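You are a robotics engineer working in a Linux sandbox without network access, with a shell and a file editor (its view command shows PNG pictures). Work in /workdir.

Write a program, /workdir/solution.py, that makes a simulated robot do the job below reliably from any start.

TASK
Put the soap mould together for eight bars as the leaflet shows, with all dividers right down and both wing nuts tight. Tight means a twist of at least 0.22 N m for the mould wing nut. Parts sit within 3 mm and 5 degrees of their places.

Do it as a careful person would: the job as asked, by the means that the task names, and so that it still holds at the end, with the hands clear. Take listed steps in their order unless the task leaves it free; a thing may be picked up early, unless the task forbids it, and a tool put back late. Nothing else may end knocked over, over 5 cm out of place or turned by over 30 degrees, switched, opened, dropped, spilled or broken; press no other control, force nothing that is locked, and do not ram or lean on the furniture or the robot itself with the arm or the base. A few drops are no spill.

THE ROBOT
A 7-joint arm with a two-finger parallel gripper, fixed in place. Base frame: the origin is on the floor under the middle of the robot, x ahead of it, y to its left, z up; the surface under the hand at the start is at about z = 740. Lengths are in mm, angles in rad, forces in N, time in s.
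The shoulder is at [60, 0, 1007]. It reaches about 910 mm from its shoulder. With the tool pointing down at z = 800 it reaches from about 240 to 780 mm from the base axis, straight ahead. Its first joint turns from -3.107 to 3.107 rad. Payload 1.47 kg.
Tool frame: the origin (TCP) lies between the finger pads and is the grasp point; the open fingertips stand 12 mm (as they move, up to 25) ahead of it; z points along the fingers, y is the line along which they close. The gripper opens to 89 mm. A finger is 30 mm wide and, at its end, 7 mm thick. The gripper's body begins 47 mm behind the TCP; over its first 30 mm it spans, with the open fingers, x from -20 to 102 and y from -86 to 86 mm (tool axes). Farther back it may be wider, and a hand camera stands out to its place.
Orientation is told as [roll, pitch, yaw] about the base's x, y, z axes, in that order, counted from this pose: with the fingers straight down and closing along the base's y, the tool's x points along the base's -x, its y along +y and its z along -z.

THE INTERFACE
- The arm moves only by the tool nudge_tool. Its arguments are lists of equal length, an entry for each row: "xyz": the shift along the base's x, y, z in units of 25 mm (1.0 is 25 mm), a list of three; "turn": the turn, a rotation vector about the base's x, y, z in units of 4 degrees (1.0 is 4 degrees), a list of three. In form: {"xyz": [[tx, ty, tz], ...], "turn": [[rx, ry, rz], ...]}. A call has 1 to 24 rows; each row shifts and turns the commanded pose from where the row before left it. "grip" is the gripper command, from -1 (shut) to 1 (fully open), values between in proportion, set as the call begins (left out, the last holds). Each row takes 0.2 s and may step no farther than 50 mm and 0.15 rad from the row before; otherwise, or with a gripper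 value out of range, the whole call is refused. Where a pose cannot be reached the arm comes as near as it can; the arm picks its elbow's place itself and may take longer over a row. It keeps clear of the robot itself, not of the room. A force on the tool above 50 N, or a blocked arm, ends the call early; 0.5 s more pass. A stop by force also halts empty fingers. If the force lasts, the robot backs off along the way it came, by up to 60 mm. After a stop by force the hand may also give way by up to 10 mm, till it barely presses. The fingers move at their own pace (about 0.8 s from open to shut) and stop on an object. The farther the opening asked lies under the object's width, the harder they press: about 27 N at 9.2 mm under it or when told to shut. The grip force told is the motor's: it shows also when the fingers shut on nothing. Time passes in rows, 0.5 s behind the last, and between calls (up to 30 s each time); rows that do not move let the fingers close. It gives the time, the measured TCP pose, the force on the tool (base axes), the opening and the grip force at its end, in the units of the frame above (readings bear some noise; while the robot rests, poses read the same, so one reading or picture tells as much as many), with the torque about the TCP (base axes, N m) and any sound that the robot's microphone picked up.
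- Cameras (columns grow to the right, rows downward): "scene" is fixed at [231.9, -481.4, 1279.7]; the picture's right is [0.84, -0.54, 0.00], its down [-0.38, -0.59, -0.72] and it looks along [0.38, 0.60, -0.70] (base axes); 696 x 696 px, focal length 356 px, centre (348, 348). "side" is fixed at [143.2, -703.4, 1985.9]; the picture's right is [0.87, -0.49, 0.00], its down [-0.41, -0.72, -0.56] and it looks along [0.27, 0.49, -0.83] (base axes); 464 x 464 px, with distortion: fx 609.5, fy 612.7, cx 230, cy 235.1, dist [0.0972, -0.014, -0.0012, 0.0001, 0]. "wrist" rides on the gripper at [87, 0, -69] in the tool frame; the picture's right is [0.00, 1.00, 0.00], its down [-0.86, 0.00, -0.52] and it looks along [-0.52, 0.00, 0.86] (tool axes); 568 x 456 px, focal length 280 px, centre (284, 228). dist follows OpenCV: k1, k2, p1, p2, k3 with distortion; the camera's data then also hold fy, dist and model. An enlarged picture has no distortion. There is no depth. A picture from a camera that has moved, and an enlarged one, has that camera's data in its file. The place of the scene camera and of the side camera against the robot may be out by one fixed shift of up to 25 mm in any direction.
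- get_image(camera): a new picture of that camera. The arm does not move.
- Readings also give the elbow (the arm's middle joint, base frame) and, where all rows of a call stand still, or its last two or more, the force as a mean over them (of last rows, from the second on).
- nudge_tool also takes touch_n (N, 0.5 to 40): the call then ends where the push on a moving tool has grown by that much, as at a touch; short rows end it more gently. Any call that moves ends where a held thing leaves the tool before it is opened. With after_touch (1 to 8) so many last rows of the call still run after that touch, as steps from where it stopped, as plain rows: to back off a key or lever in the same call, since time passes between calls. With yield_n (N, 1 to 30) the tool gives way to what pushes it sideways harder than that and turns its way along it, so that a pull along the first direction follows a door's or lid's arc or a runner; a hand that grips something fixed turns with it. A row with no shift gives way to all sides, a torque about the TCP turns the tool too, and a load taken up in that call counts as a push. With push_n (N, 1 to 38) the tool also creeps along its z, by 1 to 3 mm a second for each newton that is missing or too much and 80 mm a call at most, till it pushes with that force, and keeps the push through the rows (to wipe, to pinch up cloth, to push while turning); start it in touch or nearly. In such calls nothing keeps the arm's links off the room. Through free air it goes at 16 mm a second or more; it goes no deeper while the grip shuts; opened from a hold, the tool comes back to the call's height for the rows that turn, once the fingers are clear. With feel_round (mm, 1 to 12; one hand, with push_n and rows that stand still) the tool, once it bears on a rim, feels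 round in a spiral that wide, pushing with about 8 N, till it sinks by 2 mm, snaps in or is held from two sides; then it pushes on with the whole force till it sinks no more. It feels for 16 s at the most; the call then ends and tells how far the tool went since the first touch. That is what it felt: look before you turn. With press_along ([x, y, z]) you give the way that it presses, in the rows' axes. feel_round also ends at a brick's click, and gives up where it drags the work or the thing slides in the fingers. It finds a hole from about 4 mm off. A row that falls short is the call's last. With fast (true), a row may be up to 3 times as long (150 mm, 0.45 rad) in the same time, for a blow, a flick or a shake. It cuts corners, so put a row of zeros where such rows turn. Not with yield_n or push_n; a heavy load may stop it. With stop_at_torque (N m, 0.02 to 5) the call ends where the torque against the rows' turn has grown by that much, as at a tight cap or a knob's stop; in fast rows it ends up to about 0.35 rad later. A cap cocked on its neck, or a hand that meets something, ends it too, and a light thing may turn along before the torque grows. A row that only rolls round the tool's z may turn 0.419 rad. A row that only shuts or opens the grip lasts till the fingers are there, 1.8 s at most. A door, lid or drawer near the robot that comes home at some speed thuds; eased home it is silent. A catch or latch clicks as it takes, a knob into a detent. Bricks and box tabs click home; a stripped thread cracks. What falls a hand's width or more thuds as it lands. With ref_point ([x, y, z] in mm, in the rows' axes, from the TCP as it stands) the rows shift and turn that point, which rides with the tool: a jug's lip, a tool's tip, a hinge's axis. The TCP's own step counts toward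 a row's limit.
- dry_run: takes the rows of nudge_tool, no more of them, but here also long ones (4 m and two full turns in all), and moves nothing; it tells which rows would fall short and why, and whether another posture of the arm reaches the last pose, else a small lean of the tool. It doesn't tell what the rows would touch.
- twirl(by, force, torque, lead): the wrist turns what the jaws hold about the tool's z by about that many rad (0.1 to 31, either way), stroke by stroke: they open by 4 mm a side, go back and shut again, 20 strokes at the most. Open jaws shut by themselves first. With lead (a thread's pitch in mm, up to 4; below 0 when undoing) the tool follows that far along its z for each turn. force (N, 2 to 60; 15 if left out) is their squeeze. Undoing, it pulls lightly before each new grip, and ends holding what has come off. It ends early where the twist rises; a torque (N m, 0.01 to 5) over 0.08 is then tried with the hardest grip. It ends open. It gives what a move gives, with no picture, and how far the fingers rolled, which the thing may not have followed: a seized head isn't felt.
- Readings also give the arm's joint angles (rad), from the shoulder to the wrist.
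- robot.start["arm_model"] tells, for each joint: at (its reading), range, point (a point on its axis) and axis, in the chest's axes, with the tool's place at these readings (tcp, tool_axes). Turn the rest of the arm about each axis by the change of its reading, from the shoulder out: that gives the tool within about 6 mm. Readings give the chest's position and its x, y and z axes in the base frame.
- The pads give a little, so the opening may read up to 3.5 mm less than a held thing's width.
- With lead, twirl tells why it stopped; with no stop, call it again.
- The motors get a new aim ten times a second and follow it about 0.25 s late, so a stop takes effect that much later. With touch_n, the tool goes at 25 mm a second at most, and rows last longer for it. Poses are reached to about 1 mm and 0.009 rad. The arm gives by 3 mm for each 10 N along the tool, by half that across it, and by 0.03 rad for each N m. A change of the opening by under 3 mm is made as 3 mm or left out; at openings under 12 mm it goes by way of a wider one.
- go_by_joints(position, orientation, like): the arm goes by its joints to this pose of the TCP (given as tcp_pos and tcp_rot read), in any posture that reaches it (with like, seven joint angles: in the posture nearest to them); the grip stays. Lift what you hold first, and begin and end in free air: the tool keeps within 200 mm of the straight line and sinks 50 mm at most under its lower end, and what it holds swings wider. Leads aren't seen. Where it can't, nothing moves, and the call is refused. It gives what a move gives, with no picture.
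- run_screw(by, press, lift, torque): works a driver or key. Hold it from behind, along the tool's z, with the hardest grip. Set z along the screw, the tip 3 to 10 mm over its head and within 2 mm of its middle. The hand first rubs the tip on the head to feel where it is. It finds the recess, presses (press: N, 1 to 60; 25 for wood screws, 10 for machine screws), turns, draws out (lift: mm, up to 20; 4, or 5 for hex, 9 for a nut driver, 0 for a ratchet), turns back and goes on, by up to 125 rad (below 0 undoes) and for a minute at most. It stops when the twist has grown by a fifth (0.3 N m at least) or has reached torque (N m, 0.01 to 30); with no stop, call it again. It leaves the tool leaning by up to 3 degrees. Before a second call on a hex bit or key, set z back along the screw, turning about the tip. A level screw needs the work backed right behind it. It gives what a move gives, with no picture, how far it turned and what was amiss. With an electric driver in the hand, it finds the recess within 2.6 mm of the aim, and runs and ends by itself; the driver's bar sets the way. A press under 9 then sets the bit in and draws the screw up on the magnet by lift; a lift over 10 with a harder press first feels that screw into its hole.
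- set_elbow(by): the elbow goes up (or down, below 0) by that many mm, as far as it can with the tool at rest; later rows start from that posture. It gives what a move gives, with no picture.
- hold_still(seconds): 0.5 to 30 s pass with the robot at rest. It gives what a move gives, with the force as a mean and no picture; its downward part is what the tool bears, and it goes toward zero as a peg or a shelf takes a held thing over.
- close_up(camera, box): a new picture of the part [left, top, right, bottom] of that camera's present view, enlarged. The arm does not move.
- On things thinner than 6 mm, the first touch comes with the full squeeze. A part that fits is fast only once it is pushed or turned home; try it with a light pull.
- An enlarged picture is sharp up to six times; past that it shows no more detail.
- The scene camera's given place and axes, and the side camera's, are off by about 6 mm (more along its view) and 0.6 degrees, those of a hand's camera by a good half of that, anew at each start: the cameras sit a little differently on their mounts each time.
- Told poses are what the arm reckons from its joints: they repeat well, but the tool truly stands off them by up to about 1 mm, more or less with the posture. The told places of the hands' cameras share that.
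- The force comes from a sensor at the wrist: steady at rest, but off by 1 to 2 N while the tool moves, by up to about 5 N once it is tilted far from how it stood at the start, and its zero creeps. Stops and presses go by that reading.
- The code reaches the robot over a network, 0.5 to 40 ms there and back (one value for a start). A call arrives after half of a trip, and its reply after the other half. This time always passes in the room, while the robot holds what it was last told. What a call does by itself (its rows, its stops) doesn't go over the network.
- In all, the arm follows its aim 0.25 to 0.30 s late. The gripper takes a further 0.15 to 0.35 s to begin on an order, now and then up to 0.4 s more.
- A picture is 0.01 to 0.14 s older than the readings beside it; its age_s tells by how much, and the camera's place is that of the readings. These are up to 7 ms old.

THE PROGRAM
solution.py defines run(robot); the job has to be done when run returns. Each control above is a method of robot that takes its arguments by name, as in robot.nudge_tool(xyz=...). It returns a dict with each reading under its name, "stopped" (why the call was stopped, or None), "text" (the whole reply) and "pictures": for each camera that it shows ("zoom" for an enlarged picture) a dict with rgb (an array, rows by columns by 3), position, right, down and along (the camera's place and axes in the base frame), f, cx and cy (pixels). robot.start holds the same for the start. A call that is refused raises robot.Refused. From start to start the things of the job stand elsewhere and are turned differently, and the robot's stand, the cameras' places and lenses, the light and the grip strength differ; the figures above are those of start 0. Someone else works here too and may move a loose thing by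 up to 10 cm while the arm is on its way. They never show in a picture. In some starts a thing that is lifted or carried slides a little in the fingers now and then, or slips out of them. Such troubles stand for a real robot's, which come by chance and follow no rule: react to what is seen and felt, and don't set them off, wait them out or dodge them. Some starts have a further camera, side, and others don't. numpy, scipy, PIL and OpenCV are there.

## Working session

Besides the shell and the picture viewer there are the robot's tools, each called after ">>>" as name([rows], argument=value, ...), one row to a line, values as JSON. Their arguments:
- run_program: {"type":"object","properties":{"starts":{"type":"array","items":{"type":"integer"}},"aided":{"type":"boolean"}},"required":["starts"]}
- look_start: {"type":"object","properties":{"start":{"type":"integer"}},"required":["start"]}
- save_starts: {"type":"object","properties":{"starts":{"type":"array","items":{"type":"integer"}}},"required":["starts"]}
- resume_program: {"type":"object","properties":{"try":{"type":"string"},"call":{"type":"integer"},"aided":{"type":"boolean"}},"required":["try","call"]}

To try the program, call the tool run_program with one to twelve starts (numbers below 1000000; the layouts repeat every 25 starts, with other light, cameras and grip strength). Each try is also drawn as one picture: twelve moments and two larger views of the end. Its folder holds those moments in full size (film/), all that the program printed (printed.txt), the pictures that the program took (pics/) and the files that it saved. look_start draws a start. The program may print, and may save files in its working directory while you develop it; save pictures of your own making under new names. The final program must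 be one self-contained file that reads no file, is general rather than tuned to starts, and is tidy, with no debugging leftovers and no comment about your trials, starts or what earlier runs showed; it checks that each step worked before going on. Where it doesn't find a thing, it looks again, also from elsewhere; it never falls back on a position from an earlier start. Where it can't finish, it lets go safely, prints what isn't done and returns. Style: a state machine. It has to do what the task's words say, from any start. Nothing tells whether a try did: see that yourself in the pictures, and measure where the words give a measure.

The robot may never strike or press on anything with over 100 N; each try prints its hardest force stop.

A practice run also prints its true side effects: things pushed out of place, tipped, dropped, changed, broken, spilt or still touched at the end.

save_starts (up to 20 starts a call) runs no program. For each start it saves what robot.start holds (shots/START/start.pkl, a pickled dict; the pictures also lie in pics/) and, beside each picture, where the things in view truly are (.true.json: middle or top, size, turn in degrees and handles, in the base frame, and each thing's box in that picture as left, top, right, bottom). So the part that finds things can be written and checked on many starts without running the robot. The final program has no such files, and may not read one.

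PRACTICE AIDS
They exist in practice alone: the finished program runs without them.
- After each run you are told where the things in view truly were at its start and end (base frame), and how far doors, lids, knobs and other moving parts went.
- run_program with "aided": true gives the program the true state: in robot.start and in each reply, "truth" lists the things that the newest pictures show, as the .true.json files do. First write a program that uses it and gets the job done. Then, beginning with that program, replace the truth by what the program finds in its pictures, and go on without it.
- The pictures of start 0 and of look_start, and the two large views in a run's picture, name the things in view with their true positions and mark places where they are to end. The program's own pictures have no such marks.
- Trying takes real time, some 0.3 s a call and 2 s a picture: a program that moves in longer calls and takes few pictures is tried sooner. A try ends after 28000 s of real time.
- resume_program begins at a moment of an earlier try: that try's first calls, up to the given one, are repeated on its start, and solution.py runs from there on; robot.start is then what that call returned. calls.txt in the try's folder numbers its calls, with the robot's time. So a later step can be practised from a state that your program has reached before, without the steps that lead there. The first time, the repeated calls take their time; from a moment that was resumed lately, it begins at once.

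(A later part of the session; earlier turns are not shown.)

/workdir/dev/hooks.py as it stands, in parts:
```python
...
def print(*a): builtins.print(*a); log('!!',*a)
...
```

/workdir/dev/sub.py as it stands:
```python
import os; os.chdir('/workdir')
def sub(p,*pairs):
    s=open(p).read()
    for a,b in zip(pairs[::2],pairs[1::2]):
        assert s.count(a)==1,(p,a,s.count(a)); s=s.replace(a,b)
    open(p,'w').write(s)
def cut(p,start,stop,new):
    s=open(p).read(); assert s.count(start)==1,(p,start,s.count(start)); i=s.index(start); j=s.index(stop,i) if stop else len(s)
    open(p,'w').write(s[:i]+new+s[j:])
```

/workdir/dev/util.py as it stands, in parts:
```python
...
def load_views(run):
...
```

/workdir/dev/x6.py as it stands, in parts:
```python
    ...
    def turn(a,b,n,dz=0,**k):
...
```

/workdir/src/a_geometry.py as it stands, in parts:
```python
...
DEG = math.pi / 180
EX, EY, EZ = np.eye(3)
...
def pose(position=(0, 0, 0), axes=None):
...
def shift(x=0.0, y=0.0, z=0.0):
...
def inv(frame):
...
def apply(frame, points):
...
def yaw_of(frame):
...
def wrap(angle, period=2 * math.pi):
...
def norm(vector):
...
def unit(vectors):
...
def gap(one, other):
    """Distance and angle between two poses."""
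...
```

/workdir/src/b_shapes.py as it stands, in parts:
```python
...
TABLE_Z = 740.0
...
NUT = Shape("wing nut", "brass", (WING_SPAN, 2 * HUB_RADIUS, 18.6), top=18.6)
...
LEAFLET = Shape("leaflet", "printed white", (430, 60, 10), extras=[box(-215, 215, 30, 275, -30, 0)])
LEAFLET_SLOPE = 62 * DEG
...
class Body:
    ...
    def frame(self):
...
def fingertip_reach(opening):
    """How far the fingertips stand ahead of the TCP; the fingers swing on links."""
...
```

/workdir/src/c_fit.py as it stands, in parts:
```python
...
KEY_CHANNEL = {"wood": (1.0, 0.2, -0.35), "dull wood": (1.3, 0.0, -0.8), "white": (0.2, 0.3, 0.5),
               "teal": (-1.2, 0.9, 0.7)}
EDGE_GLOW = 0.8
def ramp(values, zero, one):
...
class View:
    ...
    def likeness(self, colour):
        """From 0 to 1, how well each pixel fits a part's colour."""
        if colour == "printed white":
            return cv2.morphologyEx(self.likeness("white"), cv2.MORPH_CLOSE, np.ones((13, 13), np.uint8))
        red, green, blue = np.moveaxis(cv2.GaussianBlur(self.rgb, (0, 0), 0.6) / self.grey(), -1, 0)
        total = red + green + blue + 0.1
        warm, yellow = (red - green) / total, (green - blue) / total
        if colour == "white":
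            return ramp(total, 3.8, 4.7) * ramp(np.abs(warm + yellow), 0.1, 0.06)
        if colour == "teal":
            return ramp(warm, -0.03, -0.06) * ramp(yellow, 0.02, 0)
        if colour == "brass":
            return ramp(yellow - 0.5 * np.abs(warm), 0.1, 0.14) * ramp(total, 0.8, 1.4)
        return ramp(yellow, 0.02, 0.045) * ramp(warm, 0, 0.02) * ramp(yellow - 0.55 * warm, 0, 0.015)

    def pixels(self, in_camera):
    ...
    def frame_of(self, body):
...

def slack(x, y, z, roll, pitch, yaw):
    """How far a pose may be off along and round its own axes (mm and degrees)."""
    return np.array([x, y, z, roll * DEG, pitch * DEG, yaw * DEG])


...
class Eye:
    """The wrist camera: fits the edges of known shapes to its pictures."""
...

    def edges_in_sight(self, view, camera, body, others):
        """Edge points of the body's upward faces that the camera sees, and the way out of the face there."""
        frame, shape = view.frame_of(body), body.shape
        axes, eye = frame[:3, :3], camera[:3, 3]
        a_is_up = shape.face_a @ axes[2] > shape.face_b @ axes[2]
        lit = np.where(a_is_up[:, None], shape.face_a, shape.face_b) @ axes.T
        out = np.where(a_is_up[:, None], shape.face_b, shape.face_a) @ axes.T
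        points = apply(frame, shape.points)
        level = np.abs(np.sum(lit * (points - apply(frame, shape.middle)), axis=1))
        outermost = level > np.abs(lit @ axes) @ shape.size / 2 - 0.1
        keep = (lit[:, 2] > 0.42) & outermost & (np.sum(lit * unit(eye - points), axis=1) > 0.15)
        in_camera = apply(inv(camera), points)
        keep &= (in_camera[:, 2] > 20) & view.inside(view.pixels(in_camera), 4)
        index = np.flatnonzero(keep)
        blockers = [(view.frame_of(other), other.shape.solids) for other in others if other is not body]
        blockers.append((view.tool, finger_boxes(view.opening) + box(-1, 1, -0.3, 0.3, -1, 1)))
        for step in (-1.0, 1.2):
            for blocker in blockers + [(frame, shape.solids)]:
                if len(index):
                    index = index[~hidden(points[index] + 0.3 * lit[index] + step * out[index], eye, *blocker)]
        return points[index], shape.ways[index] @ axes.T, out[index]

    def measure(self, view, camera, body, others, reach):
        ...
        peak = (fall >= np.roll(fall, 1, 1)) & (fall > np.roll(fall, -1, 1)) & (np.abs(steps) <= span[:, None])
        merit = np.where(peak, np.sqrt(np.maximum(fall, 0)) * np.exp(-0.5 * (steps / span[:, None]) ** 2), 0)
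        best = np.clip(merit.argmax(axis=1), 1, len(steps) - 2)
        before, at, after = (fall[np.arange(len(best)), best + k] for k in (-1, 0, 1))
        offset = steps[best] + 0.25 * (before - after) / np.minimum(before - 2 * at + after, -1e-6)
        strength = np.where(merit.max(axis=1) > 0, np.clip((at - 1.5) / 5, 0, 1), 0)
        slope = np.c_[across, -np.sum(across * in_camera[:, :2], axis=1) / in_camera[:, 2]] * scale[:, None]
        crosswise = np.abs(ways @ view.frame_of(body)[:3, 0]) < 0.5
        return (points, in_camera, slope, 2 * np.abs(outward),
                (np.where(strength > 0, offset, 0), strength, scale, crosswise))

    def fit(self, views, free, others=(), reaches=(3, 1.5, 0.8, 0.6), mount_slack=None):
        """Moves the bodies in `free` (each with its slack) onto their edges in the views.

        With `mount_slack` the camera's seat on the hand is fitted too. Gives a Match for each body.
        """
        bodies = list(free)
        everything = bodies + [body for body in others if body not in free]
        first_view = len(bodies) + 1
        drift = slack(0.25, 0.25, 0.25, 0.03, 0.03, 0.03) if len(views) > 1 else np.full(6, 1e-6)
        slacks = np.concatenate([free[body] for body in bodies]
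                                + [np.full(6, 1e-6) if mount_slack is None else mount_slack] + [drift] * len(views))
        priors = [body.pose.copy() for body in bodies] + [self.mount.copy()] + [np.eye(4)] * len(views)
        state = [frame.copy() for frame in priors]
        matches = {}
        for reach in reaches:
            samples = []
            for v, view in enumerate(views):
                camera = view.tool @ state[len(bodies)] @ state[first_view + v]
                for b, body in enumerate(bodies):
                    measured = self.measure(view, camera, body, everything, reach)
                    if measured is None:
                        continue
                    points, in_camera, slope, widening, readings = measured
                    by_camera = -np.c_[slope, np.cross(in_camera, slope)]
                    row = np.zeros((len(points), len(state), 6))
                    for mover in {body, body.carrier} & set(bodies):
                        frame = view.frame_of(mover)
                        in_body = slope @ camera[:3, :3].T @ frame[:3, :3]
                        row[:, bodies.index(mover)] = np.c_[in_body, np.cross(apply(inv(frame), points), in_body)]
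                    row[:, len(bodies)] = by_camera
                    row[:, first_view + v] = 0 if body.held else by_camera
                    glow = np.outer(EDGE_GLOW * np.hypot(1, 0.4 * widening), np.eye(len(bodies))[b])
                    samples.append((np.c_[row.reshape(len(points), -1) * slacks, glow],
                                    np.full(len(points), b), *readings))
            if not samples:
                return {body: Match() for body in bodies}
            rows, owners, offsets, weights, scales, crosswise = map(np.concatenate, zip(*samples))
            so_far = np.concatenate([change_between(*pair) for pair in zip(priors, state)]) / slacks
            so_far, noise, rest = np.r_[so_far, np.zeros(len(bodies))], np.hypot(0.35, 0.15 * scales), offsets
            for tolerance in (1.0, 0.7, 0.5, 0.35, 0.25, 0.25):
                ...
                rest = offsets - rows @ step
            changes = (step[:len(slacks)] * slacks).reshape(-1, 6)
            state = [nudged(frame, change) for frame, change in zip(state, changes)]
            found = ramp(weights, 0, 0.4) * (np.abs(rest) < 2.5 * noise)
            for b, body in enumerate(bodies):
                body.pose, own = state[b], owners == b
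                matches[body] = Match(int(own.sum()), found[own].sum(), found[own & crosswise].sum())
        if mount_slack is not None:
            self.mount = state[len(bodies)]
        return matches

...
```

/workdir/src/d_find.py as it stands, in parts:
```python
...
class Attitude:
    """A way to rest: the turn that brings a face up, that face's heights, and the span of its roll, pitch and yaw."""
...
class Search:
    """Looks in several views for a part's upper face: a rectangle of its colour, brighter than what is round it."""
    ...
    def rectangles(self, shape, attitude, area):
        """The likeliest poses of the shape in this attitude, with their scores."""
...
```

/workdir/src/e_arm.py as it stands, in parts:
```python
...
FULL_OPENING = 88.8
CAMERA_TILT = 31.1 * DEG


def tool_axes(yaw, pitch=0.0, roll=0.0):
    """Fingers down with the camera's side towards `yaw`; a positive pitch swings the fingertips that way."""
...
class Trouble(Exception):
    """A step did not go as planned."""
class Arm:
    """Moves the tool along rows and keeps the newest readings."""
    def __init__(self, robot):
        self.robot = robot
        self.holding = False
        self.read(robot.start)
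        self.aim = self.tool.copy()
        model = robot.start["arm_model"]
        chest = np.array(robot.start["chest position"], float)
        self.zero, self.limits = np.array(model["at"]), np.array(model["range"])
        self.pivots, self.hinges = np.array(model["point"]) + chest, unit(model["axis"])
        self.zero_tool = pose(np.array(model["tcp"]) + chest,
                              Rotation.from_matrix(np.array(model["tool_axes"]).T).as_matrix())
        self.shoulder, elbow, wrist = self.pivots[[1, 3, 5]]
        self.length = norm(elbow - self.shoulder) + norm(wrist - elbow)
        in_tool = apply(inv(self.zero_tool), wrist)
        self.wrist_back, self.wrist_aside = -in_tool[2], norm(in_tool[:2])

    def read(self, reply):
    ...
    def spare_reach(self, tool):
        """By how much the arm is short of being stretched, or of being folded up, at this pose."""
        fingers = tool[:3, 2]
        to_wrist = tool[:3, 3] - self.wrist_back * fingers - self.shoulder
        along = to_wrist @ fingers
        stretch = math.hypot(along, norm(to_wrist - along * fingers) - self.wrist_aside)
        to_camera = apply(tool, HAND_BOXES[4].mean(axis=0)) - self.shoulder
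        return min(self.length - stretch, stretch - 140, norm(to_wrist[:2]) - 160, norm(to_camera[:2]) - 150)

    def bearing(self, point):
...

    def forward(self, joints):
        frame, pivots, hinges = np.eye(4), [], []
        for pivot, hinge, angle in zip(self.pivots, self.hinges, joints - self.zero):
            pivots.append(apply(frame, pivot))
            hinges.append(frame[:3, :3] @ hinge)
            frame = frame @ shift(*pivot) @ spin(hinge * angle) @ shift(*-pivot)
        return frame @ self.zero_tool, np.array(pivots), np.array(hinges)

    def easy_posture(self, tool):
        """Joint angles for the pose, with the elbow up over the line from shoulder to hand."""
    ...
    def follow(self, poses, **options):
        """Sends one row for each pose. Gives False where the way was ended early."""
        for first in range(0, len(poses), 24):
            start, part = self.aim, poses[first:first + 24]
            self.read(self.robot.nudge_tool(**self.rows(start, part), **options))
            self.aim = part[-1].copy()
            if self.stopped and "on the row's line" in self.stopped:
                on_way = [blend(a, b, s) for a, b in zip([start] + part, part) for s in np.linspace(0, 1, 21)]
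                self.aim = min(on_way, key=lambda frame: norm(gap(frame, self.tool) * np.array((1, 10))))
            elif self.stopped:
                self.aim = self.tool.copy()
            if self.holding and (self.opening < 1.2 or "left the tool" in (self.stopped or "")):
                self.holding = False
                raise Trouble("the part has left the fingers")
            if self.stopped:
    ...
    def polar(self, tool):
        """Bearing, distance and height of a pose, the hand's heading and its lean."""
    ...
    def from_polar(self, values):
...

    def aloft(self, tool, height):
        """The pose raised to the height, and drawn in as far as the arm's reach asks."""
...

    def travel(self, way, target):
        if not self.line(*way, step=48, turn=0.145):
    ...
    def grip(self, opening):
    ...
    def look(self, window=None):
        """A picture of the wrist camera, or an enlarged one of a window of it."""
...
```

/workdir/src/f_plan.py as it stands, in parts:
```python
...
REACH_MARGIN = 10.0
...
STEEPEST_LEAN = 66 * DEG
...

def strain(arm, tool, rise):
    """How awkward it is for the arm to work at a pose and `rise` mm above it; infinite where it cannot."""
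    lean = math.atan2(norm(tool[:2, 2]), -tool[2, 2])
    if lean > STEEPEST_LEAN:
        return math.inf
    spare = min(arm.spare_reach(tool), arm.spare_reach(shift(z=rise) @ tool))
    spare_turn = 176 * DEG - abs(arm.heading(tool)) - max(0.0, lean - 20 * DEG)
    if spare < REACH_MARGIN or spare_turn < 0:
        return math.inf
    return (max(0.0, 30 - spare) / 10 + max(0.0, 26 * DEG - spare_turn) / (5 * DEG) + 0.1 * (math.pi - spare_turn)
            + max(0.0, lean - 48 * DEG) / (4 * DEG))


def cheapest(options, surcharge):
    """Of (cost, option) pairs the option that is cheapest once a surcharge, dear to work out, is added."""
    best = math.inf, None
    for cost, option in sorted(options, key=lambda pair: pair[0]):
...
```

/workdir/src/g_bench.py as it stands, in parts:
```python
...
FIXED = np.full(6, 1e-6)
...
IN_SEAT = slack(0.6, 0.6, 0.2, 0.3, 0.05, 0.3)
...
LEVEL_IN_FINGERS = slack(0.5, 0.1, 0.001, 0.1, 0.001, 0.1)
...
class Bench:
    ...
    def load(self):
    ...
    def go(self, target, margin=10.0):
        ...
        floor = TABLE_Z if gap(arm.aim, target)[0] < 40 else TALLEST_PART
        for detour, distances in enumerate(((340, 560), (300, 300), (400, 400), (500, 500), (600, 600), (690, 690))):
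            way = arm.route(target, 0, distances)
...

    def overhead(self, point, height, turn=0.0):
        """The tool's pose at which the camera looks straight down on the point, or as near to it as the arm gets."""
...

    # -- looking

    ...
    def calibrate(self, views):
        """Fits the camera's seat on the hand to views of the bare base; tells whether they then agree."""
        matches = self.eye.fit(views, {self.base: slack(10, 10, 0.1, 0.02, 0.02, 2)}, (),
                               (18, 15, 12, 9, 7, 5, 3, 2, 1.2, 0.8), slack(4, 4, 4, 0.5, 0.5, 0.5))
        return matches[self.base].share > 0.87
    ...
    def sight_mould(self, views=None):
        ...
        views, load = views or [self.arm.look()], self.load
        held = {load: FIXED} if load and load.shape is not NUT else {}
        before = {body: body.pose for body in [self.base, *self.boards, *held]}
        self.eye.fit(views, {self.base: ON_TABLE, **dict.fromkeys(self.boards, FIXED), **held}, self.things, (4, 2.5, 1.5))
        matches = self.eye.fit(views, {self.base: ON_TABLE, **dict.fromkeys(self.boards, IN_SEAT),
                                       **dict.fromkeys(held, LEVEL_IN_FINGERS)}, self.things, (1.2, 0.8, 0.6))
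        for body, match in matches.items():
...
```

View /workdir/tmp/a.png

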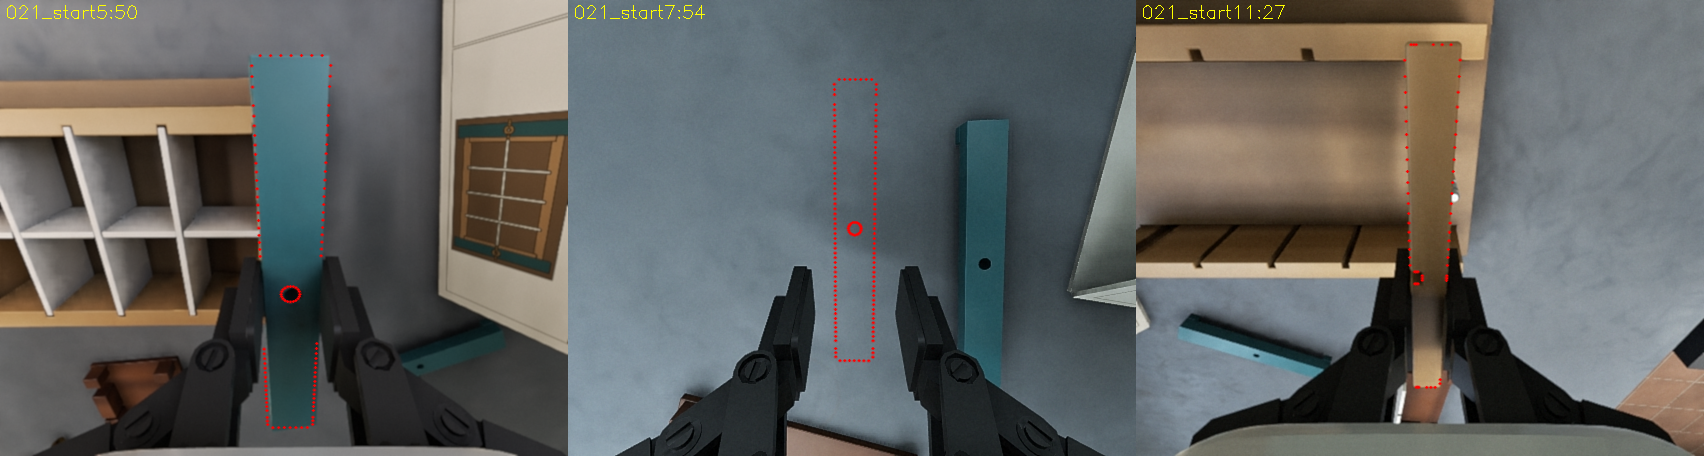

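```bash
cd /workdir && python3 - <<'EOF'
exec(open('dev/sub.py').read())
# ---- vision
sub('src/c_fit.py','"teal": (-1.2, 0.9, 0.7)','"teal": (-1.7, 1.1, 0.6)',
'''            return cv2.morphologyEx(self.likeness("white"), cv2.MORPH_CLOSE, np.ones((13, 13), np.uint8))
''','''            paper = cv2.morphologyEx(self.likeness("white"), cv2.MORPH_CLOSE, np.ones((9, 9), np.uint8))
            framed = np.pad(paper > 0.5, ((1, 0), (0, 0)), constant_values=True)
            return np.maximum(paper, ndimage.binary_fill_holes(framed)[1:])
''','''        return (points, in_camera, slope, 2 * np.abs(outward),
                (np.where(strength > 0, offset, 0), strength, scale, crosswise))''',
'''        return (points, slope @ camera[:3, :3].T, 2 * np.abs(outward),
                (np.where(strength > 0, offset, 0), strength, scale, crosswise))''',
'''With `mount_slack` the camera's seat on the hand is fitted too.''','''With `mount_slack` (round the TCP) the camera's seat on the hand is fitted too.''',
'''+ [self.mount.copy()] + [np.eye(4)] * len(views)''','''+ [np.eye(4)] * (1 + len(views))''',
'''view.tool @ state[len(bodies)] @ state[first_view + v]''','''view.tool @ state[len(bodies)] @ self.mount @ state[first_view + v]''',
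'''                    points, in_camera, slope, widening, readings = measured
                    by_camera = -np.c_[slope, np.cross(in_camera, slope)]
''','''                    points, slope, widening, readings = measured
''','''                        frame = view.frame_of(mover)
                        in_body = slope @ camera[:3, :3].T @ frame[:3, :3]
                        row[:, bodies.index(mover)] = np.c_[in_body, np.cross(apply(inv(frame), points), in_body)]
                    row[:, len(bodies)] = by_camera
                    row[:, first_view + v] = 0 if body.held else by_camera
''','''                        row[:, bodies.index(mover)] = leverage(view.frame_of(mover), points, slope)
                    row[:, len(bodies)] = -leverage(view.tool, points, slope)
                    row[:, first_view + v] = 0 if body.held else -leverage(camera, points, slope)
''','self.mount = state[len(bodies)]','self.mount = state[len(bodies)] @ self.mount',
'''def slack(x, y''','''def leverage(frame, points, slopes):
    """How readings with these slopes at these points change as the frame shifts and turns along its own axes."""
    slopes = slopes @ frame[:3, :3]
    return np.c_[slopes, np.cross(apply(inv(frame), points), slopes)]


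def slack(x, y''','''    def edges_in_sight(self''','''    def centre_on_fingers(self, view):
        """Shifts the camera's seat sideways until the shut fingers stand where the view shows them."""
        tip = apply(inv(self.mount), (15.5, 0, fingertip_reach(0) - 6))
        column, row = view.pixels(tip)
        columns = np.arange(int(column) - 36, int(column) + 38)
        patch = view.rgb[int(row) - 6:int(row) + 7, columns].sum(axis=2)
        low, high = np.percentile(patch, (15, 85))
        dark = ramp(patch, low + 0.6 * (high - low), low + 0.3 * (high - low)).sum(axis=0)
        self.mount = shift(y=(column - dark @ columns / dark.sum()) * tip[2] / view.f) @ self.mount

    def edges_in_sight(self''')
sub('src/g_bench.py','''        matches = self.eye.fit(views, {self.base: slack(10''','''        self.arm.grip(0)
        self.eye.centre_on_fingers(self.arm.look())
        matches = self.eye.fit(views, {self.base: slack(10''','slack(4, 4, 4, 0.5, 0.5, 0.5))','slack(4, 0.05, 4, 0.5, 0.5, 0.5))',
'to views of the bare base;','to the fingers and to views of the bare base;',
'''(500, 500), (600, 600), (690, 690))''','''(500, 500), (600, 600))''',
'''        held = {load: FIXED} if load and load.shape is not NUT else {}
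''','''        held = {load: FIXED} if load and load.shape is not NUT else {}
        clear = dict.fromkeys(held, LEVEL_IN_FINGERS) if load and load.shape.colour != "wood" else held
''','''dict.fromkeys(self.boards, IN_SEAT),
                                       **dict.fromkeys(held, LEVEL_IN_FINGERS)}, self.things, (1.2, 0.8, 0.6))''',
'''dict.fromkeys(self.boards, IN_SEAT), **clear},
                               self.things, (1.2, 0.8, 0.6))''')
cut('src/g_bench.py','    def overhead(self','    # -- looking','''    def overhead(self, point, height):
        """The tool's pose at which the camera, at this height, looks down on the point as steeply as the wrist allows."""
        arm, mount = self.arm, self.eye.mount
        for pitch in np.linspace(CAMERA_TILT, 0, 8):
            axes = tool_axes(arm.bearing(point), pitch)
            sight = axes @ mount[:3, 2]
            camera = np.r_[point[:2], TABLE_Z] + sight * (height - TABLE_Z) / sight[2]
            values = arm.polar(pose(camera - axes @ mount[:3, 3], axes))
            values[1] = max(values[1], 290)
            if arm.wrist(arm.from_polar(values))[0] > 0.3:
                break
        return arm.eased(values)

''')
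# ---- arm
sub('src/e_arm.py','''        self.length = norm(elbow - self.shoulder) + norm(wrist - elbow)
''','''        self.upper_arm, self.forearm = norm(elbow - self.shoulder), norm(wrist - elbow)
        self.forearm_kink = math.acos(abs(unit(wrist - elbow) @ self.hinges[4]))
''','min(self.length - stretch,','min(self.upper_arm + self.forearm - stretch,',
'''    def forward(self''','''    def wrist(self, tool):
        """With the elbow up: how far the wrist is from straightening or bending back, and its last joint's turn."""
        fingers = tool[:3, 2]
        to_wrist = tool[:3, 3] - self.wrist_back * fingers - self.shoulder
        out = unit(to_wrist * (1, 1, 0))
        to_wrist = to_wrist - self.wrist_aside * unit(out - (out @ fingers) * fingers)
        out, distance = unit(to_wrist * (1, 1, 0)), norm(to_wrist)
        cosine = (self.forearm ** 2 + distance ** 2 - self.upper_arm ** 2) / (2 * self.forearm * distance)
        slope = math.asin(to_wrist[2] / distance) - math.acos(np.clip(cosine, -1, 1)) - self.forearm_kink
        forearm, under = (math.cos(angle) * out + math.sin(angle) * EZ for angle in (slope, slope - math.pi / 2))
        heading, twist = self.heading(tool), math.atan2(forearm @ tool[:3, 1], forearm @ tool[:3, 0])
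        return fingers @ under + 0.8 * abs(fingers @ np.cross(EZ, out)), heading + wrap(twist - heading)

    def forward(self''',
'''            if self.stopped and "on the row's line"''','''            distance, angle = gap(self.aim, self.tool)
            if "out of reach" in self.text and (distance > 2.5 or angle > 0.03):
                self.aim = self.tool.copy()
                raise Trouble("the arm falls short of a pose")
            if self.stopped and "on the row's line"''')
cut('src/e_arm.py','    def aloft(self','    def travel','''    def eased(self, values):
        """The pose of these polar values, drawn in and leaning less as far as the arm's reach and its wrist ask."""
        values = values.copy()
        for _ in range(100):
            tool = self.from_polar(values)
            bend, twist = self.wrist(tool)
            if self.spare_reach(tool) < 8:
                values[1] += math.copysign(2, 500 - values[1])
            elif (bend < LEAST_BEND or abs(twist) > MOST_TWIST) and norm(values[4:]) > 0.02:
                values[4:] *= 0.95
            else:
                break
        return tool

    def route(self, target, height, distances):
        """A way up to the height, round the shoulder within these distances, and out again to over the target."""
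        first, last = self.polar(self.aim), self.polar(target)
        first[2], last[2] = max(first[2], height), max(last[2], height)
        stations = [first, last]
        if abs(first[0] - last[0]) > 0.15 or abs(first[3] - last[3]) > 0.3:
            stations[1:1] = first.copy(), last.copy()
            for station in stations[1:3]:
                station[1] = np.clip(station[1], *distances)
        way = [first]
        for start, stop in zip(stations, stations[1:]):
            count = math.ceil(np.max(np.abs(stop - start) / (0.07, 40, 40, 0.12, 0.1, 0.1, 0.1)))
            way += [start + (stop - start) * (k + 1) / count for k in range(count)]
        return [self.eased(values) for values in way]

''')
sub('src/e_arm.py','CAMERA_TILT = 31.1 * DEG\n','CAMERA_TILT = 31.1 * DEG\nLEAST_BEND, MOST_TWIST = 0.15, 2.95\n')
cut('src/f_plan.py','def strain(arm','def cheapest','''def strain(arm, tool, rise):
    """How awkward it is for the arm to work at a pose and `rise` mm above it; infinite where it cannot."""
    lean = math.atan2(norm(tool[:2, 2]), -tool[2, 2])
    if lean > STEEPEST_LEAN:
        return math.inf
    spare = min(arm.spare_reach(tool), arm.spare_reach(shift(z=rise) @ tool))
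    if spare < REACH_MARGIN:
        return math.inf
    bend, twist = arm.wrist(tool)
    if bend < LEAST_BEND or abs(twist) > MOST_TWIST:
        return math.inf
    return (max(0.0, 30 - spare) / 10 + max(0.0, abs(twist) - 2.6) * 12 + 0.1 * abs(twist) + max(0.0, 0.4 - bend) * 12
            + max(0.0, lean - 48 * DEG) / (4 * DEG))


''')
EOF
cat > dev/t17.py <<'EOF'
exec(open('/workdir/dev/util.py').read())
class R: start=pickle.load(open('shots/0/start.pkl','rb'))
arm=Arm(R)
def row(r,z,p,h=0,ro=0):
    T=pose((60+r,0,z),tool_axes(h*DEG,p*DEG,ro*DEG)); j=arm.easy_posture(T); print(r,z,p,h,j[[2,4,5,6]],np.array(arm.wrist(T)))
row(400,850,0,100);row(500,757,63,60);row(500,757,63,-75);row(420,757,63,75);row(600,757,63,50);row(400,800,48,90);row(400,800,-30,30);row(500,800,32);row(600,800,48,20);row(600,800,48,130)
import json
for s in range(12):
    r='runs/021_start%d'%s if s!=4 else 'runs/018_start4'
    V=load_views(r)[:7]; eye=Eye.__new__(Eye); eye.mount=V[0].mount
    se=Search(eye,V,[]); level=TABLE_Z+30*math.sin(LEAFLET_SLOPE)
    sc,fr=se.rectangles(LEAFLET,Attitude(np.eye(3),(level,level),(0,0,40*DEG),(LEAFLET_SLOPE,0,-math.pi/2)),((650,-500),(1100,500)))[0]
    tr=[t for f in glob.glob('shots/%d/pics/*.true.json'%s) for d in [json.load(open(f))] for t in (d if isinstance(d,list) else d['things']) if 'leaf' in t['name']][:1]
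    print(s,'%.2f'%sc,apply(fr,(0,120,0)).round(),'%.0f'%(yaw_of(fr)/DEG),[(t['centre'],t['yaw'],t.get('size')) for t in tr])
EOF
python3 dev/t17.py
```

```text
400 850 0 100 [-0.   -0.    0.72 -1.75] [0.66 1.75]
500 757 63 60 [-0.    1.52  1.08 -2.71] [0.71 2.98]
500 757 63 -75 [-0.   -1.23  1.21  2.64] [ 1.01 -2.83]
420 757 63 75 [-0.01  1.22  1.2  -2.78] [1.01 2.99]
600 757 63 50 [ 0.01  1.71  0.95 -2.59] [0.45 2.85]
400 800 48 90 [-0.01  0.88  1.12 -2.58] [1.12 2.71]
400 800 -30 30 [ 0.   -0.22  1.21 -0.29] [1.07 0.26]
500 800 32 0 [ 0.   -0.   -0.26  0.  ] [-0.26 -3.14]
600 800 48 20 [ 0.03  2.17  0.31 -2.45] [-0.2   2.92]
600 800 48 130 [ 0.05  0.45  1.9  -2.47] [1.14 2.44]
0 0.44 [934. -19. 872.] -89 []
1 0.47 [926.  65. 872.] -90 []
2 0.44 [827. -96. 872.] -78 []
3 0.47 [1038.  122.  872.] -90 []
4 0.50 [863. -11. 872.] -92 []
5 0.39 [1037.  140.  872.] -90 []
6 0.46 [870. 121. 872.] -101 []
7 0.50 [853.  37. 872.] -83 []
8 0.38 [925. 260. 872.] -93 []
9 0.51 [857.  81. 872.] -74 []
10 0.41 [930.   6. 872.] -90 []
11 0.41 [910.  10. 872.] -91 []
```

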